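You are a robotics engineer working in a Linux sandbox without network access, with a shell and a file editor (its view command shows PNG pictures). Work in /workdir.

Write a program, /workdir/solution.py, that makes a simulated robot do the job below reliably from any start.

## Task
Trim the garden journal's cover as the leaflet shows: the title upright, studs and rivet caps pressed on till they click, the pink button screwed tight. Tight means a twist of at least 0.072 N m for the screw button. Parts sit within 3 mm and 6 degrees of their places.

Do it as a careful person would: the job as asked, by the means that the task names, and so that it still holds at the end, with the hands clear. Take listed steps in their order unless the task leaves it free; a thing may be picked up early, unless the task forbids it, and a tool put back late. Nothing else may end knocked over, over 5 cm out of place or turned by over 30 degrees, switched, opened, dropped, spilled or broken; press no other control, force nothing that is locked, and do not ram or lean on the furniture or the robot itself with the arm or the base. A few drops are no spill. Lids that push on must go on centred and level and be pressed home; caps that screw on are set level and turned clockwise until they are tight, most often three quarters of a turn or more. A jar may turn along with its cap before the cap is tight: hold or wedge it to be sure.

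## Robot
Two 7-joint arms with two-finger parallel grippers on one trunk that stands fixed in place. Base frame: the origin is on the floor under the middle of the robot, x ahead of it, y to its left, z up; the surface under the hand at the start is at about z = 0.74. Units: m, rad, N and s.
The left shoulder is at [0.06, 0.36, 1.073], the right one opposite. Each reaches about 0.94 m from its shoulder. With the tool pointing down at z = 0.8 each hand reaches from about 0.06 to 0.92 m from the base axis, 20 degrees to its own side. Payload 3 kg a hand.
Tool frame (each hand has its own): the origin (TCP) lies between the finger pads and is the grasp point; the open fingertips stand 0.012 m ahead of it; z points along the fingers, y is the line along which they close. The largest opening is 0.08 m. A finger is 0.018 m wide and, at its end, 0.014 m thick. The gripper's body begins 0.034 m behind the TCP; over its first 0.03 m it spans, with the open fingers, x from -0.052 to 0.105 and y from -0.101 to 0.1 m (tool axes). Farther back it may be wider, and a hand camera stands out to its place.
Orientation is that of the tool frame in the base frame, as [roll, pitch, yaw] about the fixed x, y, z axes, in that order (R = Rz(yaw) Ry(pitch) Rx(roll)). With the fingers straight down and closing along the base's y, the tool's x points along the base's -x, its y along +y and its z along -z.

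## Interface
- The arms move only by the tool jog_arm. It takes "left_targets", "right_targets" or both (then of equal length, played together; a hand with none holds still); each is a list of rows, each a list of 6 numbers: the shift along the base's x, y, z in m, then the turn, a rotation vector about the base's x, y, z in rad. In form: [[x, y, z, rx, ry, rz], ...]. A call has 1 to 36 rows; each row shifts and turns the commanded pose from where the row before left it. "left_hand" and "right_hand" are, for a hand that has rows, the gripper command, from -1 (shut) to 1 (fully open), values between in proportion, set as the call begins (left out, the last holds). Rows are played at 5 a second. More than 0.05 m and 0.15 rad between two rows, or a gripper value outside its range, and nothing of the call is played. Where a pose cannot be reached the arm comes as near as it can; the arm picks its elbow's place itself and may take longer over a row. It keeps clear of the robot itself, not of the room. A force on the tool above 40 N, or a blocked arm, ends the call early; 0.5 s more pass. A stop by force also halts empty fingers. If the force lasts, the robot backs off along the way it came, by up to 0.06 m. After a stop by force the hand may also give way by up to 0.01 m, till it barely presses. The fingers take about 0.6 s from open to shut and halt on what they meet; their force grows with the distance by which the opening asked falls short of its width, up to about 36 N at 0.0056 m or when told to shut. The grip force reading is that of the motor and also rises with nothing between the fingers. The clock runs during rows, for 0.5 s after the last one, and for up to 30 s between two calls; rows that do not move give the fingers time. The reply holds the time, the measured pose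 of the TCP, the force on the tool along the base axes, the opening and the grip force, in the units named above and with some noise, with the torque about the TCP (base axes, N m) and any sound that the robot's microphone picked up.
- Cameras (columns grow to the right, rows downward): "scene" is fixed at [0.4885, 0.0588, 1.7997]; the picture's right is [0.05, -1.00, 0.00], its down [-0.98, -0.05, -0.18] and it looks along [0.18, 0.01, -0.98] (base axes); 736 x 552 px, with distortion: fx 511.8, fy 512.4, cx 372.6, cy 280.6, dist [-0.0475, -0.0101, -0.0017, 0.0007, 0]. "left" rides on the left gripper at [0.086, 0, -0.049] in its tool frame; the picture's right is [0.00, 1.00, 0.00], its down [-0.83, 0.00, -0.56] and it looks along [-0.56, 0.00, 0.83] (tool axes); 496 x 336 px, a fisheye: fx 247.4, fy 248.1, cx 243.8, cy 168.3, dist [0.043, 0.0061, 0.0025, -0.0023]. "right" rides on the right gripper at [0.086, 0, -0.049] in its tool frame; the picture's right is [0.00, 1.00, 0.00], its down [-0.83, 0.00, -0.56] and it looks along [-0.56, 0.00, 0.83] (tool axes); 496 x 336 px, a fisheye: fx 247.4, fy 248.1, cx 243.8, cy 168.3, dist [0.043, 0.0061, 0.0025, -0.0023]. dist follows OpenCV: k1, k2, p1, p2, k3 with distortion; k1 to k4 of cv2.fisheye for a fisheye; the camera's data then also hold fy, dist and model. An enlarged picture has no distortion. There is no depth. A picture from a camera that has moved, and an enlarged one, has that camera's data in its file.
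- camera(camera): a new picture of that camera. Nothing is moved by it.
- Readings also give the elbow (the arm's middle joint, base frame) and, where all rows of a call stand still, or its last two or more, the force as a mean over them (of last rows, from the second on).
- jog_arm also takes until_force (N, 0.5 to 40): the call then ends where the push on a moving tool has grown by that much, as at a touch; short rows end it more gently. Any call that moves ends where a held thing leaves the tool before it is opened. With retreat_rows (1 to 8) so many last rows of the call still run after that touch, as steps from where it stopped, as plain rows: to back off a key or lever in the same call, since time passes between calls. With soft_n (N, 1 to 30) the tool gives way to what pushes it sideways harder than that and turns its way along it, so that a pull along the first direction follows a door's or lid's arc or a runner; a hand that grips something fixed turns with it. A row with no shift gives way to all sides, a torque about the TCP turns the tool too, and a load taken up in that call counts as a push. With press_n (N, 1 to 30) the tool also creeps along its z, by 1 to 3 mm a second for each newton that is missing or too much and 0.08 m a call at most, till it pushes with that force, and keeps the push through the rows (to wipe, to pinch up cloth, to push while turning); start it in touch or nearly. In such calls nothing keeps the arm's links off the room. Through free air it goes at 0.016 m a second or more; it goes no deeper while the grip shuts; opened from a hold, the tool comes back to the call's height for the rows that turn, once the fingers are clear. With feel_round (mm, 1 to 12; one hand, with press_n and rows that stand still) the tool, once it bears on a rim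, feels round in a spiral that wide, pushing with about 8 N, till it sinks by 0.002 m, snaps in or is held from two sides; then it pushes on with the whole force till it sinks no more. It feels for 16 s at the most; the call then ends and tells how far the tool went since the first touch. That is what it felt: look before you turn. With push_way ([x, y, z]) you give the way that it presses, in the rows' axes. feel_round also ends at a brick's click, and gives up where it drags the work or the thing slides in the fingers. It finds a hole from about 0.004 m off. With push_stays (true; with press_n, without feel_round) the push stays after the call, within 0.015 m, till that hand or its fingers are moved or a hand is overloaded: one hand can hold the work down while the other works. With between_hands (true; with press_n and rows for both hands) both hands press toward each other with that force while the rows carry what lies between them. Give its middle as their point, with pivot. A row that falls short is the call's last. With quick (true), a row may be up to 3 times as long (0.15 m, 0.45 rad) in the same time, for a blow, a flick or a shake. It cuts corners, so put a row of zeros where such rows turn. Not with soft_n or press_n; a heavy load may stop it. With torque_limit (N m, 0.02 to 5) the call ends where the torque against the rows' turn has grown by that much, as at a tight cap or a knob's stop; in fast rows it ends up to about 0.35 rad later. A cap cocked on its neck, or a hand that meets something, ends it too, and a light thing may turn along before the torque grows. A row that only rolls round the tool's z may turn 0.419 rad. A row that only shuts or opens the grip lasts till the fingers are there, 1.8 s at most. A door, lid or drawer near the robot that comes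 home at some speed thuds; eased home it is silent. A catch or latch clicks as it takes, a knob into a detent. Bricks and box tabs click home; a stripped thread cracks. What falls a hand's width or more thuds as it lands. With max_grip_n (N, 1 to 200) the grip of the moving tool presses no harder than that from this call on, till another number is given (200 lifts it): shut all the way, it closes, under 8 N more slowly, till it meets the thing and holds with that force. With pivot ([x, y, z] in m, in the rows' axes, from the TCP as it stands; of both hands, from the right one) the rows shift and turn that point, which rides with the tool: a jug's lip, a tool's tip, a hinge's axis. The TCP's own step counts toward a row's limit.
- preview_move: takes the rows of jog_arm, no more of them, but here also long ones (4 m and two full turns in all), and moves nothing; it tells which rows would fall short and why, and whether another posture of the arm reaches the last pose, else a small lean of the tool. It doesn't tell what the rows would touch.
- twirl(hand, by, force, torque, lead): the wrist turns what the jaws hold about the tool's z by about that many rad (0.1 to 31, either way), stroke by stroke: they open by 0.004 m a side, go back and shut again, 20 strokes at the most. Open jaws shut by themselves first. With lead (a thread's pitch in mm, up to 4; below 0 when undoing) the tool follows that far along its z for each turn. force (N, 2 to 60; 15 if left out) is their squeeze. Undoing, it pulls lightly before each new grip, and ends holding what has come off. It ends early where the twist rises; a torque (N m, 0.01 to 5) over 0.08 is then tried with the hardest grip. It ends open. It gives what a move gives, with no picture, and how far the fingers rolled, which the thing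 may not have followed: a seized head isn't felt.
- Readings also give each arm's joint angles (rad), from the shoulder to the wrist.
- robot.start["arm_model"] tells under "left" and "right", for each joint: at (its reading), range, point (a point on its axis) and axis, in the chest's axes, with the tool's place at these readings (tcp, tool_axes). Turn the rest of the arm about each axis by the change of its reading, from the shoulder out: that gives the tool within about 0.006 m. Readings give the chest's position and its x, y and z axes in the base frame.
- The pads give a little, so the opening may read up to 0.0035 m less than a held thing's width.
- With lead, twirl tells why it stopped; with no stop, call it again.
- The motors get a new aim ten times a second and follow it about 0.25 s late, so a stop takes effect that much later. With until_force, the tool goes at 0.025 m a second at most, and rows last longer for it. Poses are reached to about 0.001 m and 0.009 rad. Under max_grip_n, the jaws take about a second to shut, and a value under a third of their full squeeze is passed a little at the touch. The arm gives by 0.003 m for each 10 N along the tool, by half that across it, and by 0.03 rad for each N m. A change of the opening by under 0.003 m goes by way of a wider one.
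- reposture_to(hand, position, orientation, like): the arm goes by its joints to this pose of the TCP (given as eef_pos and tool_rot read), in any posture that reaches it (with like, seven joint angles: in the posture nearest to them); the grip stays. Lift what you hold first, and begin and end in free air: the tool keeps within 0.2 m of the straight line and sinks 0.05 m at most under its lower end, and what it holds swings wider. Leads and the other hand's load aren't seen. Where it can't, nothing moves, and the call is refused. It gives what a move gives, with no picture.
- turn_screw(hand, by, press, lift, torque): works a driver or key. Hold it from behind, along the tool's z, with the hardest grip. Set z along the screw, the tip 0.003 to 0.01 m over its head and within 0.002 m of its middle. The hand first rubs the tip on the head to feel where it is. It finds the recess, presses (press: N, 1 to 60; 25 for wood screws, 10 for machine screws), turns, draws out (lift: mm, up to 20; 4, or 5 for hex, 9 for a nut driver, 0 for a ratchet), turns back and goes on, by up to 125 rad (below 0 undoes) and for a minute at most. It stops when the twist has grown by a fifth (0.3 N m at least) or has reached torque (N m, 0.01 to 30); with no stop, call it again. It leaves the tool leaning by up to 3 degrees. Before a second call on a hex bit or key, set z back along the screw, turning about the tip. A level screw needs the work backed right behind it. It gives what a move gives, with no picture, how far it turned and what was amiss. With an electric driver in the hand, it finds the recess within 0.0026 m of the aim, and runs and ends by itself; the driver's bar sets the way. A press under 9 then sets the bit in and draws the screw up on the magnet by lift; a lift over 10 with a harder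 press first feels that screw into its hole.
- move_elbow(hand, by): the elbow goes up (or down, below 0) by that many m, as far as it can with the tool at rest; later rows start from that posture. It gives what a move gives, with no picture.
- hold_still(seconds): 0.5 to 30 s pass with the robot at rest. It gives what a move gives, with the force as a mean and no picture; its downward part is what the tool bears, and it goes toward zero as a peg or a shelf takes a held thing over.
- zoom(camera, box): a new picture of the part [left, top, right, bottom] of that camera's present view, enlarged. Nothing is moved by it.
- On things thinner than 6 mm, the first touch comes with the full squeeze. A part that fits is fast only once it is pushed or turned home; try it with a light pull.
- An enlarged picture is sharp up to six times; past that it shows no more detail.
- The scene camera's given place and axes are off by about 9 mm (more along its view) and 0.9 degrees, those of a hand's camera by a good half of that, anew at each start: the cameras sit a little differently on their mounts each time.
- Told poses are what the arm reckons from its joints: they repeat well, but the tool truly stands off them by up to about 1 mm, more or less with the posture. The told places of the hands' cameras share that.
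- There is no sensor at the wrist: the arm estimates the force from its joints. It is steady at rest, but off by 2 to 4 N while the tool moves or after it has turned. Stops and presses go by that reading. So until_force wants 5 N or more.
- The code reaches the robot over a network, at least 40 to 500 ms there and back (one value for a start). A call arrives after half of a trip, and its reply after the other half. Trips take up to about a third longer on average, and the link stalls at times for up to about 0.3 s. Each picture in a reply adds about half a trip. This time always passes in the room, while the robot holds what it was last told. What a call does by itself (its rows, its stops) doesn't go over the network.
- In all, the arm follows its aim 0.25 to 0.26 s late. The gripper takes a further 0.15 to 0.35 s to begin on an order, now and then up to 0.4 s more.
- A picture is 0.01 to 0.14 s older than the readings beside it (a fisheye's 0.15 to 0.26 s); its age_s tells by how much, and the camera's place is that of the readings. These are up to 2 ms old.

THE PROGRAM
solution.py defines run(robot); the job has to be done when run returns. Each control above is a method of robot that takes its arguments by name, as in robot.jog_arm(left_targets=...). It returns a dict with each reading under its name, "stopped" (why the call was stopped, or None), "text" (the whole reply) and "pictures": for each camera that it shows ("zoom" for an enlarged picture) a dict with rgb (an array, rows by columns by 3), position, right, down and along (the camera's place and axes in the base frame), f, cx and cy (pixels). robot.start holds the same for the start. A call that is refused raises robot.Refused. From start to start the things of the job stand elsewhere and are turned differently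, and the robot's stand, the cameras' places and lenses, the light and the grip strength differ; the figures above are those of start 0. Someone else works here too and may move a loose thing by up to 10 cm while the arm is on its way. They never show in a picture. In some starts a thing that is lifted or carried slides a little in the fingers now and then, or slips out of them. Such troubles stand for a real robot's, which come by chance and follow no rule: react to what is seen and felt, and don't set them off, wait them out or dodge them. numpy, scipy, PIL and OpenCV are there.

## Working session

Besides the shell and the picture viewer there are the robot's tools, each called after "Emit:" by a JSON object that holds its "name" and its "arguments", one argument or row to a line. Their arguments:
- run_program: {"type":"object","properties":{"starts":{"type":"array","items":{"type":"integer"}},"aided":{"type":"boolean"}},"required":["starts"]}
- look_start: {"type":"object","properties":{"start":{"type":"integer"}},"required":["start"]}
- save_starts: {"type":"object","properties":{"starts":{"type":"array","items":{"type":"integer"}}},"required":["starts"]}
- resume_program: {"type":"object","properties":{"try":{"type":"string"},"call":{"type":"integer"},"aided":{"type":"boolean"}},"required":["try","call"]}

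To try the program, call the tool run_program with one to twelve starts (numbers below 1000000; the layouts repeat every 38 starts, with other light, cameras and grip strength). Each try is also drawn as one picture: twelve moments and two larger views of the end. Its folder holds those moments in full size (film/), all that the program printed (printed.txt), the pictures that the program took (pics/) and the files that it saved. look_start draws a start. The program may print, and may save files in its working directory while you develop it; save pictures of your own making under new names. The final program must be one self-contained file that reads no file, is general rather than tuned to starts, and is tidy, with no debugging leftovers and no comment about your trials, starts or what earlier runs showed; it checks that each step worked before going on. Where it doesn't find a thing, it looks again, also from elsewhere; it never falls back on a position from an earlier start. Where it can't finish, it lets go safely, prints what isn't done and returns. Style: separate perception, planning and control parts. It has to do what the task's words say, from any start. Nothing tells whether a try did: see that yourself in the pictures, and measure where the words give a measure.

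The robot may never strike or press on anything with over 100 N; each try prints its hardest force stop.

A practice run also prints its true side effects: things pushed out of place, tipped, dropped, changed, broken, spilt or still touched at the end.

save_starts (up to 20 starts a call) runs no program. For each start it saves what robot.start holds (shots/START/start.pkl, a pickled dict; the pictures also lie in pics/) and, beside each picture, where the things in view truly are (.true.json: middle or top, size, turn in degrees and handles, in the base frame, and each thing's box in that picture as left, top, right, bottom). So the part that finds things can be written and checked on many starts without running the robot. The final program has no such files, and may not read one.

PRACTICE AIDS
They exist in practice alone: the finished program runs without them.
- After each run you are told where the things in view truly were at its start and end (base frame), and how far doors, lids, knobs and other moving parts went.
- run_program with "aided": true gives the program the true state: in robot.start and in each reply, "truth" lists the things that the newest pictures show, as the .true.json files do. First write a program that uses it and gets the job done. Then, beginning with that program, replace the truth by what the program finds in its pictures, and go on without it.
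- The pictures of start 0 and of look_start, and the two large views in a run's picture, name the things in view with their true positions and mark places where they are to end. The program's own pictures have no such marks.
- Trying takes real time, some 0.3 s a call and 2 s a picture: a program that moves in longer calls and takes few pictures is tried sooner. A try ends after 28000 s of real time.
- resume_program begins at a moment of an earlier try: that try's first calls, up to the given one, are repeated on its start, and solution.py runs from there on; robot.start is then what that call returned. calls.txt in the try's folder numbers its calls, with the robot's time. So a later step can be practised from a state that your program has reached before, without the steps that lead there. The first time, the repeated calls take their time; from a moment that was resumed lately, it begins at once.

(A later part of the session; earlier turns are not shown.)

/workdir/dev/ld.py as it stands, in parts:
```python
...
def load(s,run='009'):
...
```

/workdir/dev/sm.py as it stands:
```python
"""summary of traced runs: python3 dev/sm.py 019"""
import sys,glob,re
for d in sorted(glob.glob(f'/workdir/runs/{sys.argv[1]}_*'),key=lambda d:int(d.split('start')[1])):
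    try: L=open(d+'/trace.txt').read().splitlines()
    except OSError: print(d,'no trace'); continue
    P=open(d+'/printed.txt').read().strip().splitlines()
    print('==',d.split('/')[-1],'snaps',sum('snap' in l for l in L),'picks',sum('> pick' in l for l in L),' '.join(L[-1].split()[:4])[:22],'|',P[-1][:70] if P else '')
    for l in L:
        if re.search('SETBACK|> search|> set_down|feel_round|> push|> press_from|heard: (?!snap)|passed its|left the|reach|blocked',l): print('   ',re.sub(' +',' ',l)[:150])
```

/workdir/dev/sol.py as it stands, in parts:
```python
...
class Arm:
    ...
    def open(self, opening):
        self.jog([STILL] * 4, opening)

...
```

Emit:
{"name": "run_program", "arguments": {
  "starts": [3,12,1,4,5,6,7,8,9,10,16,19],
  "aided": true
}}

```text
start 3: the program ran to its end; ended at 397 s after 171 calls; force stops 0; side effects: none; picture: runs/021_start3/film.png
truly, at the start (base frame, m): title card middle [0.855, 0.315, 0.758], turned -86.0 degrees; label frame middle [0.79, 0.311, 0.759], turned -86.0 degrees; lace rosette middle [0.716, 0.341, 0.759], turned -86.0 degrees; copper bezel middle [0.721, 0.258, 0.76], turned -86.0 degrees; key charm middle [0.755, -0.185, 0.759], turned -91.0 degrees; corner stud middle [0.507, -0.101, 0.746], turned -120.0 degrees; corner stud middle [0.852, -0.3, 0.746], turned -59.0 degrees; corner stud middle [0.539, 0.053, 0.746], turned 44.0 degrees; corner stud middle [0.773, -0.1, 0.746], turned 78.0 degrees; rivet cap middle [0.869, -0.068, 0.745], turned -56.0 degrees; rivet cap middle [0.686, -0.105, 0.745], turned 19.0 degrees; rivet cap middle [0.814, -0.116, 0.745], turned -165.0 degrees; screw button middle [0.884, 0.044, 0.748], turned -69.0 degrees; garden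 journal middle [0.74, 0.1, 0.774], turned -90.0 degrees; charm rest middle [0.755, -0.184, 0.751], turned -91.0 degrees; peg board middle [0.783, 0.31, 0.751], turned -86.0 degrees
truly, at the end (base frame, m): title card middle [0.855, 0.315, 0.758], turned -86.0 degrees; label frame middle [0.42, 0.0, 0.742], turned 100.0 degrees; lace rosette middle [0.716, 0.341, 0.759], turned -86.0 degrees; copper bezel middle [0.721, 0.258, 0.76], turned -86.0 degrees; key charm middle [0.755, -0.185, 0.759], turned -91.0 degrees; corner stud middle [0.507, -0.101, 0.746], turned -120.0 degrees; corner stud middle [0.852, -0.3, 0.746], turned -59.0 degrees; corner stud middle [0.539, 0.053, 0.746], turned 44.0 degrees; corner stud middle [0.773, -0.1, 0.746], turned 78.0 degrees; rivet cap middle [0.599, -0.06, 0.745], turned -177.0 degrees; rivet cap middle [0.686, -0.105, 0.745], turned 19.0 degrees; rivet cap middle [0.814, -0.116, 0.745], turned -165.0 degrees; screw button middle [0.521, 0.159, 0.748], turned -114.0 degrees; peg board middle [0.783, 0.31, 0.751], turned -86.0 degrees; leaflet middle [1.022, 0.142, 0.873], turned -89.0 degrees; garden journal middle [0.74, 0.1, 0.774], turned -90.0 degrees
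Setback: no hand can grip the title card.
Setback: no hand can grip the title card.
Setback: no hand can grip the title card.
Setback: no hand can grip the title card.
Setback: no hand can grip the title card.
Setback: no hand can grip the title card.

start 12: the program ran to its end; ended at 924 s after 361 calls; force stops 0; side effects: none; picture: runs/021_start12/film.png
truly, at the start (base frame, m): title card middle [0.662, 0.298, 0.758], turned -53.0 degrees; label frame middle [0.61, 0.259, 0.759], turned -53.0 degrees; lace rosette middle [0.531, 0.243, 0.759], turned -53.0 degrees; copper bezel middle [0.582, 0.177, 0.76], turned -53.0 degrees; key charm middle [0.738, -0.268, 0.759], turned -114.0 degrees; corner stud middle [0.667, -0.174, 0.746], turned -97.0 degrees; corner stud middle [0.597, -0.322, 0.746], turned 130.0 degrees; corner stud middle [0.653, -0.427, 0.746], turned -125.0 degrees; corner stud middle [0.832, -0.074, 0.746], turned 150.0 degrees; rivet cap middle [0.577, -0.241, 0.745], turned 63.0 degrees; rivet cap middle [0.5, -0.113, 0.745], turned 128.0 degrees; rivet cap middle [0.723, -0.17, 0.745], turned -86.0 degrees; screw button middle [0.484, -0.034, 0.748], turned -171.0 degrees; peg board middle [0.604, 0.254, 0.751], turned -53.0 degrees; charm rest middle [0.738, -0.267, 0.751], turned -114.0 degrees; garden journal middle [0.69, 0.0, 0.774], turned -90.0 degrees
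truly, at the end (base frame, m): title card middle [0.74, -0.003, 0.783], turned -90.0 degrees; label frame middle [0.74, -0.003, 0.787], turned -90.0 degrees; lace rosette middle [0.68, -0.003, 0.784], turned -29.0 degrees; copper bezel middle [0.681, -0.003, 0.789], turned -66.0 degrees; key charm middle [0.628, -0.005, 0.784], turned -90.0 degrees; corner stud middle [0.607, 0.051, 0.788], turned -79.0 degrees; corner stud middle [0.775, -0.057, 0.788], turned 178.0 degrees; corner stud middle [0.607, -0.057, 0.788], turned -95.0 degrees; corner stud middle [0.775, 0.051, 0.788], turned 160.0 degrees; rivet cap middle [0.74, -0.038, 0.795], turned 74.0 degrees; rivet cap middle [0.74, 0.032, 0.795], turned 146.0 degrees; rivet cap middle [0.628, 0.021, 0.792], turned -68.0 degrees; screw button middle [0.681, -0.003, 0.8], turned 169.0 degrees
The cover is trimmed.

start 1: the program ran to its end; ended at 954 s after 369 calls; force stops 0; side effects: none; picture: runs/021_start1/film.png
truly, at the start (base frame, m): title card middle [0.672, 0.376, 0.758], turned -103.0 degrees; label frame middle [0.609, 0.39, 0.759], turned -103.0 degrees; lace rosette middle [0.547, 0.441, 0.759], turned -103.0 degrees; copper bezel middle [0.528, 0.36, 0.76], turned -103.0 degrees; key charm middle [0.655, -0.092, 0.759], turned -74.0 degrees; corner stud middle [0.48, -0.112, 0.746], turned 54.0 degrees; corner stud middle [0.765, -0.15, 0.746], turned -96.0 degrees; corner stud middle [0.566, -0.123, 0.746], turned 151.0 degrees; corner stud middle [0.773, -0.035, 0.746], turned -141.0 degrees; rivet cap middle [0.728, -0.001, 0.745], turned -158.0 degrees; rivet cap middle [0.824, -0.032, 0.745], turned 20.0 degrees; rivet cap middle [0.489, 0.177, 0.745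], turned 102.0 degrees; screw button middle [0.655, 0.021, 0.748], turned 40.0 degrees; peg board middle [0.602, 0.392, 0.751], turned -103.0 degrees; garden journal middle [0.69, 0.15, 0.774], turned -90.0 degrees
truly, at the end (base frame, m): title card middle [0.74, 0.146, 0.783], turned -90.0 degrees; label frame middle [0.74, 0.146, 0.787], turned -90.0 degrees; lace rosette middle [0.68, 0.146, 0.784], turned -90.0 degrees; copper bezel middle [0.681, 0.146, 0.789], turned -120.0 degrees; key charm middle [0.627, 0.144, 0.784], turned -91.0 degrees; corner stud middle [0.775, 0.092, 0.788], turned 75.0 degrees; corner stud middle [0.607, 0.092, 0.788], turned -66.0 degrees; corner stud middle [0.607, 0.2, 0.788], turned -179.0 degrees; corner stud middle [0.775, 0.2, 0.788], turned 149.0 degrees; rivet cap middle [0.628, 0.17, 0.792], turned -146.0 degrees; rivet cap middle [0.74, 0.181, 0.795], turned 90.0 degrees; rivet cap middle [0.74, 0.111, 0.795], turned 99.0 degrees; screw button middle [0.681, 0.146, 0.8], turned 47.0 degrees; peg board middle [0.602, 0.392, 0.751], turned -103.0 degrees
The cover is trimmed.

start 4: the program ran to its end; ended at 903 s after 363 calls; force stops 0; side effects: none; picture: runs/021_start4/film.png
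truly, at the start (base frame, m): title card middle [0.688, 0.295, 0.758], turned -112.0 degrees; label frame middle [0.628, 0.319, 0.759], turned -112.0 degrees; lace rosette middle [0.573, 0.378, 0.759], turned -112.0 degrees; copper bezel middle [0.543, 0.301, 0.76], turned -112.0 degrees; key charm middle [0.715, -0.142, 0.759], turned -87.0 degrees; corner stud middle [0.819, -0.252, 0.746], turned 119.0 degrees; corner stud middle [0.452, -0.036, 0.746], turned -67.0 degrees; corner stud middle [0.814, -0.063, 0.746], turned -119.0 degrees; corner stud middle [0.502, -0.09, 0.746], turned -23.0 degrees; rivet cap middle [0.766, -0.258, 0.745], turned -70.0 degrees; rivet cap middle [0.667, -0.046, 0.745], turned 19.0 degrees; rivet cap middle [0.634, -0.068, 0.745], turned -65.0 degrees; screw button middle [0.49, -0.155, 0.748], turned 176.0 degrees; charm rest middle [0.715, -0.141, 0.751], turned -87.0 degrees; peg board middle [0.621, 0.322, 0.751], turned -112.0 degrees; garden journal middle [0.69, 0.1, 0.774], turned -90.0 degrees
truly, at the end (base frame, m): title card middle [0.739, 0.096, 0.783], turned -90.0 degrees; label frame middle [0.739, 0.096, 0.787], turned -90.0 degrees; lace rosette middle [0.68, 0.096, 0.784], turned -90.0 degrees; copper bezel middle [0.681, 0.096, 0.789], turned -130.0 degrees; key charm middle [0.627, 0.093, 0.784], turned -90.0 degrees; corner stud middle [0.607, 0.041, 0.788], turned 150.0 degrees; corner stud middle [0.774, 0.15, 0.788], turned -76.0 degrees; corner stud middle [0.775, 0.042, 0.788], turned -138.0 degrees; corner stud middle [0.606, 0.149, 0.788], turned -2.0 degrees; rivet cap middle [0.627, 0.12, 0.792], turned -30.0 degrees; rivet cap middle [0.739, 0.131, 0.795], turned 45.0 degrees; rivet cap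 middle [0.74, 0.061, 0.795], turned -53.0 degrees; screw button middle [0.68, 0.096, 0.8], turned 175.0 degrees; peg board middle [0.621, 0.322, 0.751], turned -112.0 degrees
Setback: the part did not come up with the fingers.
The cover is trimmed.

start 5: the program ran to its end; ended at 1038 s after 385 calls; force stops 0; side effects: none; picture: runs/021_start5/film.png
truly, at the start (base frame, m): title card middle [0.726, 0.339, 0.758], turned -78.0 degrees; label frame middle [0.662, 0.326, 0.759], turned -78.0 degrees; lace rosette middle [0.585, 0.345, 0.759], turned -78.0 degrees; copper bezel middle [0.602, 0.264, 0.76], turned -78.0 degrees; key charm middle [0.803, -0.168, 0.759], turned -111.0 degrees; corner stud middle [0.629, -0.1, 0.746], turned -110.0 degrees; corner stud middle [0.471, -0.091, 0.746], turned -52.0 degrees; corner stud middle [0.672, -0.317, 0.746], turned -68.0 degrees; corner stud middle [0.824, -0.248, 0.746], turned 8.0 degrees; rivet cap middle [0.721, -0.259, 0.745], turned 64.0 degrees; rivet cap middle [0.734, -0.087, 0.745], turned -49.0 degrees; rivet cap middle [0.657, -0.03, 0.745], turned 53.0 degrees; screw button middle [0.677, -0.071, 0.748], turned 67.0 degrees; peg board middle [0.655, 0.324, 0.751], turned -78.0 degrees; garden journal middle [0.74, 0.1, 0.774], turned -90.0 degrees; charm rest middle [0.804, -0.167, 0.751], turned -111.0 degrees
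truly, at the end (base frame, m): title card middle [0.789, 0.096, 0.783], turned -90.0 degrees; label frame middle [0.79, 0.096, 0.787], turned -90.0 degrees; lace rosette middle [0.731, 0.097, 0.784], turned -60.0 degrees; copper bezel middle [0.731, 0.096, 0.789], turned -93.0 degrees; key charm middle [0.677, 0.095, 0.784], turned -90.0 degrees; corner stud middle [0.825, 0.151, 0.788], turned -40.0 degrees; corner stud middle [0.825, 0.043, 0.788], turned 6.0 degrees; corner stud middle [0.657, 0.043, 0.788], turned -38.0 degrees; corner stud middle [0.657, 0.151, 0.788], turned 48.0 degrees; rivet cap middle [0.678, 0.121, 0.792], turned 114.0 degrees; rivet cap middle [0.79, 0.062, 0.795], turned -93.0 degrees; rivet cap middle [0.79, 0.132, 0.795], turned 73.0 degrees; screw button middle [0.731, 0.097, 0.8], turned 65.0 degrees; peg board middle [0.655, 0.324, 0.751], turned -78.0 degrees
Setback: the part did not come up with the fingers.
Setback: the rivet cap is not where it was seen.
The cover is trimmed.

start 6: the program ran to its end; ended at 179 s after 88 calls; force stops 0; side effects: none; picture: runs/021_start6/film.png
truly, at the start (base frame, m): title card middle [0.864, 0.434, 0.758], turned -82.0 degrees; label frame middle [0.8, 0.424, 0.759], turned -82.0 degrees; lace rosette middle [0.724, 0.449, 0.759], turned -82.0 degrees; copper bezel middle [0.736, 0.367, 0.76], turned -82.0 degrees; key charm middle [0.691, -0.009, 0.759], turned -61.0 degrees; corner stud middle [0.7, -0.107, 0.746], turned 79.0 degrees; corner stud middle [0.801, 0.031, 0.746], turned 47.0 degrees; corner stud middle [0.504, -0.075, 0.746], turned -29.0 degrees; corner stud middle [0.815, -0.218, 0.746], turned 44.0 degrees; rivet cap middle [0.675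, 0.075, 0.745], turned 14.0 degrees; rivet cap middle [0.697, -0.222, 0.745], turned 171.0 degrees; rivet cap middle [0.635, -0.126, 0.745], turned 76.0 degrees; screw button middle [0.597, 0.017, 0.748], turned 92.0 degrees; charm rest middle [0.691, -0.008, 0.751], turned -61.0 degrees; garden journal middle [0.74, 0.2, 0.774], turned -90.0 degrees; peg board middle [0.793, 0.423, 0.751], turned -82.0 degrees
truly, at the end (base frame, m): title card middle [0.864, 0.434, 0.758], turned -82.0 degrees; label frame middle [0.8, 0.424, 0.759], turned -82.0 degrees; lace rosette middle [0.724, 0.449, 0.759], turned -82.0 degrees; copper bezel middle [0.736, 0.367, 0.76], turned -82.0 degrees; key charm middle [0.691, -0.009, 0.759], turned -61.0 degrees; corner stud middle [0.7, -0.107, 0.746], turned 79.0 degrees; corner stud middle [0.801, 0.031, 0.746], turned 47.0 degrees; corner stud middle [0.504, -0.075, 0.746], turned -29.0 degrees; corner stud middle [0.815, -0.218, 0.746], turned 44.0 degrees; rivet cap middle [0.675, 0.075, 0.745], turned 14.0 degrees; rivet cap middle [0.697, -0.222, 0.745], turned 171.0 degrees; rivet cap middle [0.635, -0.126, 0.745], turned 76.0 degrees; screw button middle [0.597, 0.017, 0.748], turned 92.0 degrees; peg board middle [0.793, 0.423, 0.751], turned -82.0 degrees; leaflet middle [1.037, 0.263, 0.873], turned -85.0 degrees; garden journal middle [0.74, 0.2, 0.774], turned -90.0 degrees
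Setback: no hand can grip the title card.
Setback: no hand can grip the title card.
Setback: no hand can grip the title card.
Setback: no hand can grip the title card.
Setback: no hand can grip the title card.
Setback: no hand can grip the title card.

start 7: the program ran to its end; ended at 913 s after 389 calls; force stops 2, the hardest at 40 N; side effects: none; picture: runs/021_start7/film.png
truly, at the start (base frame, m): title card middle [0.795, 0.372, 0.758], turned -91.0 degrees; label frame middle [0.73, 0.373, 0.759], turned -91.0 degrees; lace rosette middle [0.658, 0.41, 0.759], turned -91.0 degrees; copper bezel middle [0.657, 0.327, 0.76], turned -91.0 degrees; key charm middle [0.768, -0.015, 0.759], turned -91.0 degrees; corner stud middle [0.566, -0.178, 0.746], turned 161.0 degrees; corner stud middle [0.707, 0.261, 0.746], turned -92.0 degrees; corner stud middle [0.692, -0.118, 0.746], turned 101.0 degrees; corner stud middle [0.828, -0.058, 0.746], turned -11.0 degrees; rivet cap middle [0.819, -0.014, 0.745], turned -175.0 degrees; rivet cap middle [0.505, -0.118, 0.745], turned -117.0 degrees; rivet cap middle [0.536, 0.105, 0.745], turned 51.0 degrees; screw button middle [0.65, -0.081, 0.748], turned 170.0 degrees; peg board middle [0.722, 0.373, 0.751], turned -91.0 degrees; charm rest middle [0.768, -0.014, 0.751], turned -91.0 degrees; garden journal middle [0.69, 0.15, 0.774], turned -90.0 degrees
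truly, at the end (base frame, m): title card middle [0.739, 0.147, 0.783], turned -91.0 degrees; label frame middle [0.739, 0.146, 0.787], turned -90.0 degrees; lace rosette middle [0.68, 0.146, 0.784], turned -90.0 degrees; copper bezel middle [0.68, 0.146, 0.789], turned -108.0 degrees; key charm middle [0.627, 0.145, 0.784], turned -90.0 degrees; corner stud middle [0.606, 0.093, 0.788], turned 172.0 degrees; corner stud middle [0.775, 0.2, 0.788], turned -112.0 degrees; corner stud middle [0.607, 0.201, 0.788], turned 141.0 degrees; corner stud middle [0.774, 0.092, 0.788], turned -32.0 degrees; rivet cap middle [0.628, 0.171, 0.792], turned -105.0 degrees; rivet cap middle [0.739, 0.181, 0.794], turned -87.0 degrees; rivet cap middle [0.739, 0.111, 0.795], turned 90.0 degrees; screw button middle [0.68, 0.146, 0.8], turned 178.0 degrees
The cover is trimmed.

start 8: the program ran to its end; ended at 957 s after 347 calls; force stops 0; side effects: none; picture: runs/021_start8/film.png
truly, at the start (base frame, m): title card middle [0.789, 0.309, 0.758], turned -76.0 degrees; label frame middle [0.726, 0.293, 0.759], turned -76.0 degrees; lace rosette middle [0.648, 0.31, 0.759], turned -76.0 degrees; copper bezel middle [0.668, 0.229, 0.76], turned -76.0 degrees; key charm middle [0.772, -0.161, 0.759], turned -105.0 degrees; corner stud middle [0.592, -0.126, 0.746], turned 74.0 degrees; corner stud middle [0.455, -0.309, 0.746], turned -106.0 degrees; corner stud middle [0.643, -0.203, 0.746], turned -166.0 degrees; corner stud middle [0.834, -0.163, 0.746], turned 141.0 degrees; rivet cap middle [0.769, -0.246, 0.745], turned -50.0 degrees; rivet cap middle [0.812, -0.238, 0.745], turned -69.0 degrees; rivet cap middle [0.469, -0.239, 0.745], turned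 88.0 degrees; screw button middle [0.635, -0.264, 0.748], turned 18.0 degrees; peg board middle [0.719, 0.292, 0.751], turned -76.0 degrees; garden journal middle [0.69, 0.0, 0.774], turned -90.0 degrees; charm rest middle [0.772, -0.16, 0.751], turned -105.0 degrees
truly, at the end (base frame, m): title card middle [0.74, -0.003, 0.783], turned -90.0 degrees; label frame middle [0.74, -0.004, 0.787], turned -90.0 degrees; lace rosette middle [0.681, -0.004, 0.784], turned -60.0 degrees; copper bezel middle [0.68, -0.004, 0.789], turned -99.0 degrees; key charm middle [0.628, -0.006, 0.784], turned -90.0 degrees; corner stud middle [0.775, 0.05, 0.788], turned 64.0 degrees; corner stud middle [0.607, -0.058, 0.788], turned -86.0 degrees; corner stud middle [0.607, 0.05, 0.788], turned -145.0 degrees; corner stud middle [0.775, -0.058, 0.788], turned -138.0 degrees; rivet cap middle [0.74, -0.039, 0.795], turned -31.0 degrees; rivet cap middle [0.74, 0.031, 0.795], turned -19.0 degrees; rivet cap middle [0.628, 0.02, 0.792], turned 108.0 degrees; screw button middle [0.681, -0.004, 0.8], turned 28.0 degrees
The cover is trimmed.

start 9: the program ran to its end; ended at 1001 s after 346 calls; force stops 0; side effects: none; picture: runs/021_start9/film.png
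truly, at the start (base frame, m): title card middle [0.731, 0.343, 0.758], turned -90.0 degrees; label frame middle [0.666, 0.343, 0.759], turned -90.0 degrees; lace rosette middle [0.594, 0.379, 0.759], turned -90.0 degrees; copper bezel middle [0.594, 0.296, 0.76], turned -90.0 degrees; key charm middle [0.634, -0.12, 0.759], turned -115.0 degrees; corner stud middle [0.621, 0.232, 0.746], turned -157.0 degrees; corner stud middle [0.515, 0.101, 0.746], turned -36.0 degrees; corner stud middle [0.691, -0.032, 0.746], turned 38.0 degrees; corner stud middle [0.774, -0.022, 0.746], turned -130.0 degrees; rivet cap middle [0.73, -0.096, 0.745], turned -179.0 degrees; rivet cap middle [0.794, -0.092, 0.745], turned -25.0 degrees; rivet cap middle [0.591, -0.041, 0.745], turned 101.0 degrees; screw button middle [0.825, -0.136, 0.748], turned -120.0 degrees; peg board middle [0.659, 0.343, 0.751], turned -90.0 degrees; charm rest middle [0.634, -0.119, 0.751], turned -115.0 degrees; garden journal middle [0.69, 0.1, 0.774], turned -90.0 degrees
truly, at the end (base frame, m): title card middle [0.739, 0.095, 0.783], turned -90.0 degrees; label frame middle [0.74, 0.095, 0.787], turned -90.0 degrees; lace rosette middle [0.681, 0.095, 0.784], turned -90.0 degrees; copper bezel middle [0.68, 0.095, 0.789], turned -106.0 degrees; key charm middle [0.627, 0.093, 0.784], turned -90.0 degrees; corner stud middle [0.775, 0.042, 0.788], turned -158.0 degrees; corner stud middle [0.775, 0.15, 0.788], turned -95.0 degrees; corner stud middle [0.607, 0.149, 0.788], turned 49.0 degrees; corner stud middle [0.607, 0.041, 0.788], turned -99.0 degrees; rivet cap middle [0.628, 0.119, 0.792], turned -159.0 degrees; rivet cap middle [0.74, 0.06, 0.795], turned -43.0 degrees; rivet cap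 middle [0.74, 0.13, 0.795], turned 122.0 degrees; screw button middle [0.681, 0.095, 0.8], turned -97.0 degrees; peg board middle [0.659, 0.343, 0.751], turned -90.0 degrees
The cover is trimmed.

start 10: the program ran to its end; ended at 856 s after 362 calls; force stops 0; side effects: none; picture: runs/021_start10/film.png
truly, at the start (base frame, m): title card middle [0.804, 0.412, 0.758], turned -74.0 degrees; label frame middle [0.742, 0.395, 0.759], turned -74.0 degrees; lace rosette middle [0.663, 0.409, 0.759], turned -74.0 degrees; copper bezel middle [0.685, 0.329, 0.76], turned -74.0 degrees; key charm middle [0.642, -0.124, 0.759], turned -118.0 degrees; corner stud middle [0.81, 0.017, 0.746], turned 25.0 degrees; corner stud middle [0.523, -0.042, 0.746], turned -159.0 degrees; corner stud middle [0.726, 0.021, 0.746], turned 154.0 degrees; corner stud middle [0.573, -0.163, 0.746], turned 172.0 degrees; rivet cap middle [0.625, -0.201, 0.745], turned 87.0 degrees; rivet cap middle [0.827, -0.077, 0.745], turned -62.0 degrees; rivet cap middle [0.477, -0.234, 0.745], turned -166.0 degrees; screw button middle [0.394, -0.144, 0.748], turned 49.0 degrees; charm rest middle [0.642, -0.123, 0.751], turned -118.0 degrees; garden journal middle [0.69, 0.15, 0.774], turned -90.0 degrees; peg board middle [0.734, 0.393, 0.751], turned -74.0 degrees
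truly, at the end (base frame, m): title card middle [0.74, 0.148, 0.783], turned -89.0 degrees; label frame middle [0.74, 0.146, 0.787], turned -90.0 degrees; lace rosette middle [0.681, 0.147, 0.784], turned -60.0 degrees; copper bezel middle [0.68, 0.147, 0.789], turned -83.0 degrees; key charm middle [0.627, 0.145, 0.784], turned -90.0 degrees; corner stud middle [0.774, 0.093, 0.788], turned -14.0 degrees; corner stud middle [0.606, 0.201, 0.788], turned -129.0 degrees; corner stud middle [0.774, 0.201, 0.788], turned 123.0 degrees; corner stud middle [0.606, 0.093, 0.788], turned -178.0 degrees; rivet cap middle [0.739, 0.182, 0.795], turned 78.0 degrees; rivet cap middle [0.74, 0.112, 0.794], turned -40.0 degrees; rivet cap middle [0.627, 0.171, 0.792], turned -147.0 degrees; screw button middle [0.68, 0.147, 0.8], turned 78.0 degrees
The cover is trimmed.

start 16: the program ran to its end; ended at 996 s after 374 calls; force stops 0; side effects: none; picture: runs/021_start16/film.png
truly, at the start (base frame, m): title card middle [0.672, 0.29, 0.758], turned -94.0 degrees; label frame middle [0.607, 0.295, 0.759], turned -94.0 degrees; lace rosette middle [0.537, 0.334, 0.759], turned -94.0 degrees; copper bezel middle [0.532, 0.251, 0.76], turned -94.0 degrees; key charm middle [0.748, -0.176, 0.759], turned -119.0 degrees; corner stud middle [0.437, -0.108, 0.746], turned 161.0 degrees; corner stud middle [0.694, -0.091, 0.746], turned -117.0 degrees; corner stud middle [0.788, -0.088, 0.746], turned 31.0 degrees; corner stud middle [0.787, -0.354, 0.746], turned -116.0 degrees; rivet cap middle [0.678, -0.375, 0.745], turned -64.0 degrees; rivet cap middle [0.487, -0.247, 0.745], turned -141.0 degrees; rivet cap middle [0.486, -0.001, 0.745],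 turned 137.0 degrees; screw button middle [0.547, -0.157, 0.748], turned 137.0 degrees; charm rest middle [0.748, -0.175, 0.751], turned -119.0 degrees; peg board middle [0.599, 0.295, 0.751], turned -94.0 degrees; garden journal middle [0.69, 0.05, 0.774], turned -90.0 degrees
truly, at the end (base frame, m): title card middle [0.739, 0.046, 0.783], turned -90.0 degrees; label frame middle [0.74, 0.045, 0.787], turned -90.0 degrees; lace rosette middle [0.681, 0.045, 0.784], turned -90.0 degrees; copper bezel middle [0.681, 0.046, 0.789], turned -88.0 degrees; key charm middle [0.628, 0.044, 0.784], turned -89.0 degrees; corner stud middle [0.607, 0.1, 0.788], turned 171.0 degrees; corner stud middle [0.775, 0.1, 0.788], turned -135.0 degrees; corner stud middle [0.775, -0.008, 0.788], turned -60.0 degrees; corner stud middle [0.607, -0.008, 0.788], turned -86.0 degrees; rivet cap middle [0.74, 0.011, 0.795], turned -33.0 degrees; rivet cap middle [0.628, 0.07, 0.792], turned -120.0 degrees; rivet cap middle [0.74, 0.081, 0.795], turned 157.0 degrees; screw button middle [0.681, 0.046, 0.8], turned 136.0 degrees; peg board middle [0.599, 0.295, 0.751], turned -94.0 degrees
Setback: stopped in row 8 (left hand): the held thing left the tool; the commanded pose is now the measured one.
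Setback: stopped in row 12 (right hand): the held thing left the tool; the commanded pose is now the measured one.
The cover is trimmed.

start 19: the program ran to its end; ended at 935 s after 360 calls; force stops 0; side effects: none; picture: runs/021_start19/film.png
truly, at the start (base frame, m): title card middle [0.767, 0.333, 0.758], turned -118.0 degrees; label frame middle [0.71, 0.364, 0.759], turned -118.0 degrees; lace rosette middle [0.663, 0.429, 0.759], turned -118.0 degrees; copper bezel middle [0.624, 0.356, 0.76], turned -118.0 degrees; key charm middle [0.77, -0.064, 0.759], turned -69.0 degrees; corner stud middle [0.544, 0.327, 0.746], turned -42.0 degrees; corner stud middle [0.481, -0.097, 0.746], turned -88.0 degrees; corner stud middle [0.549, -0.034, 0.746], turned -143.0 degrees; corner stud middle [0.607, -0.054, 0.746], turned -68.0 degrees; rivet cap middle [0.652, -0.041, 0.745], turned 30.0 degrees; rivet cap middle [0.515, 0.207, 0.745], turned 67.0 degrees; rivet cap middle [0.61, -0.251, 0.745], turned 67.0 degrees; screw button middle [0.709, -0.085, 0.748], turned 175.0 degrees; peg board middle [0.703, 0.368, 0.751], turned -118.0 degrees; charm rest middle [0.77, -0.063, 0.751], turned -69.0 degrees; garden journal middle [0.69, 0.1, 0.774], turned -90.0 degrees
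truly, at the end (base frame, m): title card middle [0.739, 0.096, 0.783], turned -90.0 degrees; label frame middle [0.739, 0.096, 0.787], turned -90.0 degrees; lace rosette middle [0.681, 0.095, 0.784], turned -120.0 degrees; copper bezel middle [0.681, 0.095, 0.789], turned -139.0 degrees; key charm middle [0.627, 0.094, 0.784], turned -89.0 degrees; corner stud middle [0.775, 0.042, 0.788], turned -72.0 degrees; corner stud middle [0.607, 0.041, 0.788], turned -88.0 degrees; corner stud middle [0.775, 0.15, 0.788], turned -162.0 degrees; corner stud middle [0.607, 0.149, 0.788], turned -57.0 degrees; rivet cap middle [0.739, 0.061, 0.794], turned 41.0 degrees; rivet cap middle [0.74, 0.13, 0.795], turned 66.0 degrees; rivet cap middle [0.628, 0.119, 0.792], turned 98.0 degrees; screw button middle [0.681, 0.095, 0.8], turned 172.0 degrees
The cover is trimmed.
```

```bash
cd /workdir; python3 dev/sm.py 021
```

```text
== 021_start1 snaps 8 picks 14 369 954 cpu 89.8528038 | The cover is trimmed.
     45 128 > set_down []
    296 791 ! heard: pop
    297 793 > press_from_above [corner stud (foot, open side)]
== 021_start3 snaps 0 picks 10 171 397 cpu 96.9561984 | Setback: no hand can grip the title card.
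     44 125 > set_down []
     55 162 > push_into_reach [<button P[883.9 44.3 740.7] y0.0 t0.0 s0.67>]
     96 268 > set_down []
    113 308 > set_down []
    123 331 SETBACK no hand can grip the title card
    131 343 SETBACK no hand can grip the title card
    139 354 SETBACK no hand can grip the title card
    147 364 SETBACK no hand can grip the title card
    155 375 SETBACK no hand can grip the title card
    163 386 SETBACK no hand can grip the title card
    171 397 SETBACK no hand can grip the title card
== 021_start4 snaps 7 picks 14 363 903 cpu 89.1223412 | The cover is trimmed.
    160 344 SETBACK the part did not come up with the fingers
== 021_start5 snaps 7 picks 14 385 1038 cpu 125.47552 | The cover is trimmed.
    141 337 SETBACK the part did not come up with the fingers
    174 427 SETBACK the rivet cap is not where it was seen
== 021_start6 snaps 0 picks 7 88 178 cpu 54.88005877 | Setback: no hand can grip the title card.
     40 114 SETBACK no hand can grip the title card
     48 125 SETBACK no hand can grip the title card
     56 136 SETBACK no hand can grip the title card
     64 146 SETBACK no hand can grip the title card
     72 157 SETBACK no hand can grip the title card
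     80 168 SETBACK no hand can grip the title card
     88 178 SETBACK no hand can grip the title card
== 021_start7 snaps 10 picks 14 389 913 cpu 91.5410110 | The cover is trimmed.
     45 121 > set_down []
    139 294 ! heard: pop
    304 746 ! heard: pop
    305 748 > press_from_above [corner stud (foot, open side)]
    380 894 ! stopped in row 5 (left hand): the force on the tool passed its limit at 40 N (the readings are from after the stop); the commanded
    380 894 press [left 20] -> stopped in row 5 (left hand): the force on the tool passed its limit at 40 N (the readings @[774.8 200.7 794.6] F[-2.6, 0.2
    381 894 ! heard: pop
    381 894 ! stopped in row 1 (left hand): the force on the tool passed its limit at 40 N (the readings are from after the stop); the commanded
    382 896 > press_from_above [corner stud (head, spine side)]
== 021_start8 snaps 7 picks 13 347 957 cpu 77.5893807 | The cover is trimmed.
== 021_start9 snaps 7 picks 13 346 1000 cpu 77.351792 | The cover is trimmed.
== 021_start10 snaps 8 picks 13 362 856 cpu 87.8696176 | The cover is trimmed.
    175 358 ! heard: pop
    358 845 press [left 10] {'feel_round': 3} -> stopped in row 8 (left hand): it sank and bears again, or is held from two sides; the comm @[774.7 203.4 
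== 021_start12 snaps 7 picks 13 361 924 cpu 87.2778273 | The cover is trimmed.
    191 419 press [left 10] {'feel_round': 3} -> stopped in row 8 (left hand): it sank and bears again, or is held from two sides; the comm @[678.3 -4.4 7
== 021_start16 snaps 7 picks 15 374 996 cpu 94.2903919 | The cover is trimmed.
    206 459 ! stopped in row 8 (left hand): the held thing left the tool; the commanded pose is now the measured one
    206 459 SETBACK stopped in row 8 (left hand): the held thing left the tool; the commanded pose is now the measured one
    209 462 > search [copper bezel]
    349 941 ! stopped in row 12 (right hand): the held thing left the tool; the commanded pose is now the measured one
    349 941 SETBACK stopped in row 12 (right hand): the held thing left the tool; the commanded pose is now the measured one
== 021_start19 snaps 8 picks 13 360 935 cpu 74.9275744 | The cover is trimmed.
    152 348 ! heard: pop
```

```bash
cd /workdir; cat > dev/cl.py <<'E'
"""calls of a traced run: python3 dev/cl.py 021_start7 376 386"""
import pickle,sys,numpy as np
np.set_printoptions(precision=1,suppress=True,linewidth=200)
L=pickle.load(open(f'/workdir/runs/{sys.argv[1]}/log.pkl','rb'))
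for a,b in zip(sys.argv[2::2],sys.argv[3::2]):
  for n in range(int(a),int(b)+1):
    name,k,r=L[n]; s=k.get('hand') or k.get('camera') or next(x for x in('left','right') if x+'_targets' in k)
    rows=np.array(k.get(s+'_targets',np.zeros((0,6))))
    if s+'_eef_pos' not in r or name=='zoom': print(n,name); continue
    print(n,name[:3],len(rows),rows[:,:3].sum(0)*1e3,{a:(round(b,2) if isinstance(b,float) else b) for a,b in k.items() if 'targets' not in a and a!='push_way'},'@',np.array(r[s+'_eef_pos'])*1e3,np.degrees(r[s+'_tool_rot']),'F',r[s+'_ft_force'],'o',round(r[s+'_opening']*1e3,1),'|'.join(l[:70] for l in r['text'].split('\n') if l.startswith(('heard','stopped'))))
  print()
E
python3 dev/cl.py 021_start7 136 140 301 309 378 386; python3 dev/cl.py 021_start1 293 297;  python3 dev/cl.py 021_start10 172 176; python3 dev/cl.py 021_start19 149 153; grep -h -A1 "measure  " runs/021_start{3,6}/trace.txt | grep card | head -3
```

```text
136 zoom
137 jog 10 [  0.   0. -11.] {'until_force': 7.0} @ [739.5 181.1 804.7] [-179.8    0.   119.7] F [1.1, 0.8, 2.3] o 11.2 
138 jog 8 [0. 0. 0.] {'press_n': 20.0} @ [740.  180.9 801.1] [180.    0.  119.7] F [-7.3, 4.6, 19.7] o 11.3 heard: snap
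139 jog 4 [0. 0. 0.] {'left_hand': -0.45} @ [740.  180.9 801.2] [-179.8    0.   119.7] F [1.6, 2.2, -0.7] o 22.4 heard: pop
140 jog 6 [ 0.  0. 37.] {} @ [739.4 181.  827.9] [-179.8    0.   119.7] F [0.7, 1.6, 0.9] o 22.4 heard: snap

301 jog 3 [0. 0. 0.] {} @ [605.1  92.  805.4] [-179.7   -0.8  -99. ] F [-0.1, 0.6, 0.7] o 20.2 
302 jog 9 [ 0.  0. -9.] {'until_force': 7.0} @ [605.4  91.8 797.5] [-179.7   -0.8  -99. ] F [-0.1, -0.2, -0.2] o 20.2 
303 jog 8 [0. 0. 0.] {'press_n': 20.0} @ [605.4  92.1 794.6] [-179.8   -0.6  -98.9] F [-5.9, -7.4, 19.6] o 20.2 heard: snap
304 jog 4 [0. 0. 0.] {'right_hand': -0.24} @ [605.9  92.8 794.4] [-179.9   -0.6  -98.9] F [0.3, -0.6, -1.9] o 30.2 heard: pop
305 jog 6 [ 0.  0. 44.] {} @ [605.1  92.  827.4] [-179.5   -0.9  -98.9] F [1.4, 0.8, -1.7] o 30.2 
306 jog 3 [ 0.  0. 11.] {} @ [604.9  92.1 838.5] [-179.5   -0.9  -98.9] F [-0.7, 0.0, -2.7] o 30.2 
307 jog 4 [0. 0. 0.] {'right_hand': -1.0} @ [604.8  92.2 838.6] [-179.9    0.  -100.2] F [0.5, -0.7, -1.1] o 0.0 
308 jog 4 [  0.  -1. -24.] {} @ [604.9  90.6 814.8] [-180.    -0.1  -99.7] F [0.5, -0.4, -1.4] o 0.0 
309 jog 3 [0. 1. 0.] {} @ [604.7  92.  814.8] [ 180.    -0.1 -100.2] F [0.1, -0.8, -3.0] o 0.0 

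378 jog 3 [0. 0. 0.] {} @ [774.2 200.5 805.8] [-179.9   -1.4   80.2] F [1.4, 1.1, 2.5] o 19.9 
379 jog 9 [ 0.  0. -9.] {'until_force': 7.0} @ [775.1 200.9 797.3] [180.   -1.4  80.2] F [-1.6, -0.5, 1.3] o 19.9 
380 jog 8 [0. 0. 0.] {'press_n': 20.0} @ [774.8 200.7 794.6] [180.   -1.3  80.2] F [-2.6, 0.2, 2.3] o 19.9 heard: snap|stopped in row 5 (left hand): the force on the tool passed its limit a
381 jog 4 [0. 0. 0.] {'left_hand': -0.24} @ [775.  200.6 794.7] [-179.9   -1.2   80.2] F [-1.6, -0.2, 0.0] o 27.0 heard: pop|stopped in row 1 (left hand): the force on the tool passed its limit a
382 jog 6 [ 0.  0. 44.] {} @ [774.7 200.5 838.2] [-179.9   -1.3   80.2] F [-2.1, 1.1, -1.9] o 27.0 
383 jog 9 [0. 0. 0.] {'left_hand': -1.0} @ [774.8 200.7 838.6] [179.9  -0.2 120.1] F [-0.9, 1.3, -3.0] o 0.0 
384 jog 4 [ -1.   0. -24.] {} @ [773.9 200.9 815. ] [179.8   0.3 120.1] F [0.4, -1.2, -3.5] o 0.0 
385 jog 9 [ 0.  0. -8.] {'until_force': 7.0} @ [774.5 200.6 806.8] [179.7   0.3 120.1] F [-0.8, 0.7, 2.1] o 0.0 heard: snap
386 jog 8 [0. 0. 0.] {'press_n': 25.0} @ [775.  200.8 806.3] [179.6   0.5 120. ] F [-10.4, 2.8, 24.8] o 0.0 

293 jog 3 [0. 1. 0.] {} @ [605.8  93.2 805.2] [-179.9   -0.6  -90.1] F [1.1, 1.9, -0.5] o 19.8 
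294 jog 9 [ 0.  0. -9.] {'until_force': 7.0} @ [605.7  92.6 796.8] [-179.9   -0.7  -90.1] F [-0.9, -3.3, 2.3] o 19.8 
295 jog 8 [0. 0. 0.] {'press_n': 20.0} @ [605.5  92.6 794.4] [-179.8   -0.5  -90.1] F [-7.3, -10.3, 19.9] o 19.5 heard: snap
296 jog 4 [0. 0. 0.] {'right_hand': -0.24} @ [605.5  92.6 794.4] [-179.9   -0.6  -90.1] F [0.4, -0.8, 1.2] o 30.7 heard: pop
297 jog 6 [ 0.  0. 44.] {} @ [604.8  93.1 829.6] [-179.9   -1.   -90.1] F [-0.8, -1.5, 0.1] o 30.7 

172 jog 3 [ 1. -1.  0.] {} @ [737.5 109.1 814.2] [-179.8   16.4 -139.6] F [2.3, 2.2, -0.9] o 11.6 
173 jog 9 [  0.   0. -10.] {'until_force': 7.0} @ [737.1 109.8 805.1] [-179.8   16.4 -139.6] F [-2.8, -0.5, 2.1] o 11.6 
174 jog 8 [0. 0. 0.] {'press_n': 20.0} @ [737.1 110.  803.9] [-180.    16.8 -139.6] F [-8.6, -6.0, 20.4] o 11.6 heard: snap
175 jog 4 [0. 0. 0.] {'right_hand': -0.45} @ [736.9 109.8 804. ] [-180.    16.8 -139.6] F [-2.5, -0.3, 0.4] o 21.6 heard: pop
176 jog 6 [ 0.  0. 35.] {} @ [736.9 109.5 825.6] [-179.9   16.3 -139.6] F [-1.1, -2.1, 1.4] o 21.7 heard: snap

149 jog 3 [-1.  1. -1.] {} @ [739.1  61.5 813.9] [179.8   1.1 110.3] F [1.0, 1.3, 0.5] o 11.3 
150 jog 9 [  0.   0. -10.] {'until_force': 7.0} @ [738.8  61.4 804.8] [179.8   1.1 110.3] F [-0.4, -0.6, 2.0] o 11.3 
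151 jog 8 [0. 0. 0.] {'press_n': 20.0} @ [739.2  61.3 801.4] [179.9   1.7 110.3] F [-6.0, 2.7, 19.9] o 11.4 heard: snap
152 jog 4 [0. 0. 0.] {'left_hand': -0.45} @ [740.   61.3 801.2] [180.    1.5 110.3] F [0.9, 0.7, 2.3] o 22.6 heard: pop
153 jog 6 [ 0.  0. 37.] {} @ [738.4  62.4 826.5] [180.    1.5 110.3] F [-0.1, 0.6, 0.6] o 22.4 heard: snap

123   331   measure   -> <card P[854.7 314.7 757.9] y-85.9 t1.1 s0.78>  ERR [-0.3 -0.3  1.3] yaw 0.1 tilt 1/0
131   343   measure   -> <card P[854.9 314.7 757.3] y-86.2 t0.2 s0.98>  ERR [-0.1 -0.3  0.7] yaw -0.2 tilt 0/0
139   354   measure   -> <card P[854.9 314.6 757.4] y-86.3 t0.2 s0.99>  ERR [-0.1 -0.4  0.8] yaw -0.3 tilt 0/0
```

```bash
cd /workdir; cat > /tmp/p.py <<'E'
import pickle,sys,glob,numpy as np
from scipy.spatial.transform import Rotation as Ro
out=[]
for d in sorted(glob.glob(f'runs/{sys.argv[1]}_*')):
    L=pickle.load(open(d+'/log.pkl','rb'))
    for n,(name,k,r) in enumerate(L):
        if k.get('press_n',0)>10:
            s='left' if 'left_targets' in k else 'right'
            def low(m):
                r=L[m][2]; R=Ro.from_euler('xyz',r[s+'_tool_rot']).as_matrix(); return r[s+'_eef_pos'][2]*1e3+12*R[2,2]-9*abs(R[2,0])-20*abs(R[2,1])
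            pop=any('heard: pop' in L[m][2]['text'] for m in (n,n+1,n+2))
            o=r[s+'_opening']*1e3; seat=782 if o>16 else 789 if low(n-1)>790.9 else 787
            out.append(f"{d[-2:]} {'S' if o>16 else 'c'} {low(n-1)-780:.1f} {low(n)-780:.1f} {low(n+1)-780:.1f} F{L[n+1][2][s+'_ft_force'][2]:.0f} {'POP' if pop else ''}")
for i in range(0,len(out),7): print(' | '.join(out[i:i+7]))
E
python3 /tmp/p.py 021; python3 - <<'E'
import pickle
L=pickle.load(open('/workdir/runs/021_start7/log.pkl','rb'))
for n in (138,139): print([l for l in L[n][2]['text'].split('\n') if not l.startswith(('right','chest','left_j','left_elb'))])
E
```

```text
t1 c 12.6 11.5 9.3 F-1  | t1 c 9.2 7.6 7.8 F-1  | t1 c 11.4 9.8 9.9 F1  | t1 S 4.7 2.2 2.3 F1 POP | t1 c 14.8 14.4 14.4 F25  | t1 S 5.7 3.6 3.6 F1  | t1 S 4.5 2.5 2.5 F3 
t1 S 5.3 2.7 2.7 F1  | 10 c 10.2 8.1 8.1 F1  | 10 c 12.1 8.6 8.7 F-1  | 10 c 11.0 9.8 9.9 F0 POP | 10 S 6.3 2.7 2.8 F-1  | 10 S 5.0 3.7 3.8 F0  | 10 S 5.4 2.0 2.1 F3 
10 S 3.7 2.0 2.1 F-0  | 12 c 11.6 10.4 10.4 F0  | 12 c 8.6 7.3 7.3 F1  | 12 c 12.2 11.0 10.6 F1  | 12 S 4.8 3.2 3.3 F2  | 12 S 4.1 4.2 4.2 F-1  | 12 S 3.9 3.1 3.0 F-0 
12 S 4.3 4.2 4.2 F1  | 16 c 10.9 9.6 9.5 F-2  | 16 c 8.5 7.0 7.2 F1  | 16 c 12.2 11.5 11.3 F1  | 16 S 4.4 3.6 3.7 F3  | 16 S 4.8 3.8 3.8 F-2  | 16 S 5.3 3.7 3.0 F1 
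16 S 5.6 4.6 4.6 F1  | 19 c 11.2 7.4 7.6 F-0  | 19 c 12.6 9.1 9.0 F2 POP | 19 c 12.3 9.8 9.9 F-1  | 19 S 5.1 2.4 2.4 F2  | 19 S 3.9 2.0 2.1 F-1  | 19 S 4.6 3.1 3.1 F-1 
19 S 4.9 2.2 2.2 F2  | t4 c 10.2 9.0 9.1 F1  | t4 c 11.8 9.7 9.5 F1  | t4 c 11.7 9.9 9.8 F1  | t4 S 5.2 3.5 3.7 F-1  | t4 S 5.1 3.9 3.9 F1  | t4 S 4.3 3.1 3.2 F-1 
t4 S 4.9 3.9 4.0 F0  | t5 c 10.8 9.6 9.7 F-0  | t5 c 10.9 9.1 9.1 F-0  | t5 c 12.7 11.7 11.7 F-1  | t5 S 6.1 4.3 4.3 F-0  | t5 S 5.6 3.6 3.6 F0  | t5 S 4.8 3.7 3.7 F1 
t5 S 5.7 3.4 3.4 F1  | t7 c 12.6 9.1 9.1 F-1 POP | t7 c 10.6 7.8 7.9 F1  | t7 c 10.7 9.6 9.6 F2  | t7 S 5.3 2.4 2.3 F-2 POP | t7 c 14.9 14.2 14.2 F24  | t7 S 5.2 2.4 2.4 F-2 
t7 S 6.6 2.3 2.3 F1  | t7 S 5.1 2.4 2.5 F0 POP | t7 c 14.6 14.1 14.1 F25  | t8 c 12.7 11.3 11.2 F-1  | t8 c 10.7 9.3 9.2 F-1  | t8 c 12.4 11.2 11.0 F-0  | t8 S 5.6 4.0 4.0 F0 
t8 S 5.2 3.6 3.6 F1  | t8 S 6.4 5.1 5.1 F1  | t8 S 5.4 4.0 4.0 F-0  | t9 c 10.0 8.7 8.8 F0  | t9 c 12.3 10.8 10.5 F1  | t9 c 11.5 10.2 10.2 F0  | t9 S 5.3 4.2 4.2 F0 
t9 S 4.8 3.9 3.9 F-0  | t9 S 5.6 4.3 4.4 F-0  | t9 S 4.8 3.5 3.5 F-0 
['clock: 291.6', 'left_eef_pos: [0.74, 0.1809, 0.8011]', 'left_tool_rot: [3.141, 0.0, 2.089]', 'left_ft_force: [-7.3, 4.6, 19.7]', 'left_mean force: [-6.11, 3.6, 16.57]', 'left_torque: [-0.1, 0.32, -0.11]', 'left_opening: 0.0113', 'left_grip_force: 23.6', "left joints allow a turn about the tool's z of: [3.316, -3.316]", 'heard: snap']
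['clock: 294.1', 'left_eef_pos: [0.74, 0.1809, 0.8012]', 'left_tool_rot: [-3.138, 0.0, 2.089]', 'left_ft_force: [1.6, 2.2, -0.7]', 'left_mean force: [1.66, 2.17, 0.14]', 'left_torque: [-0.2, 0.17, -0.06]', 'left_opening: 0.0224', 'left_grip_force: 0.0', "left joints allow a turn about the tool's z of: [3.316, -3.316]", 'heard: pop']
```

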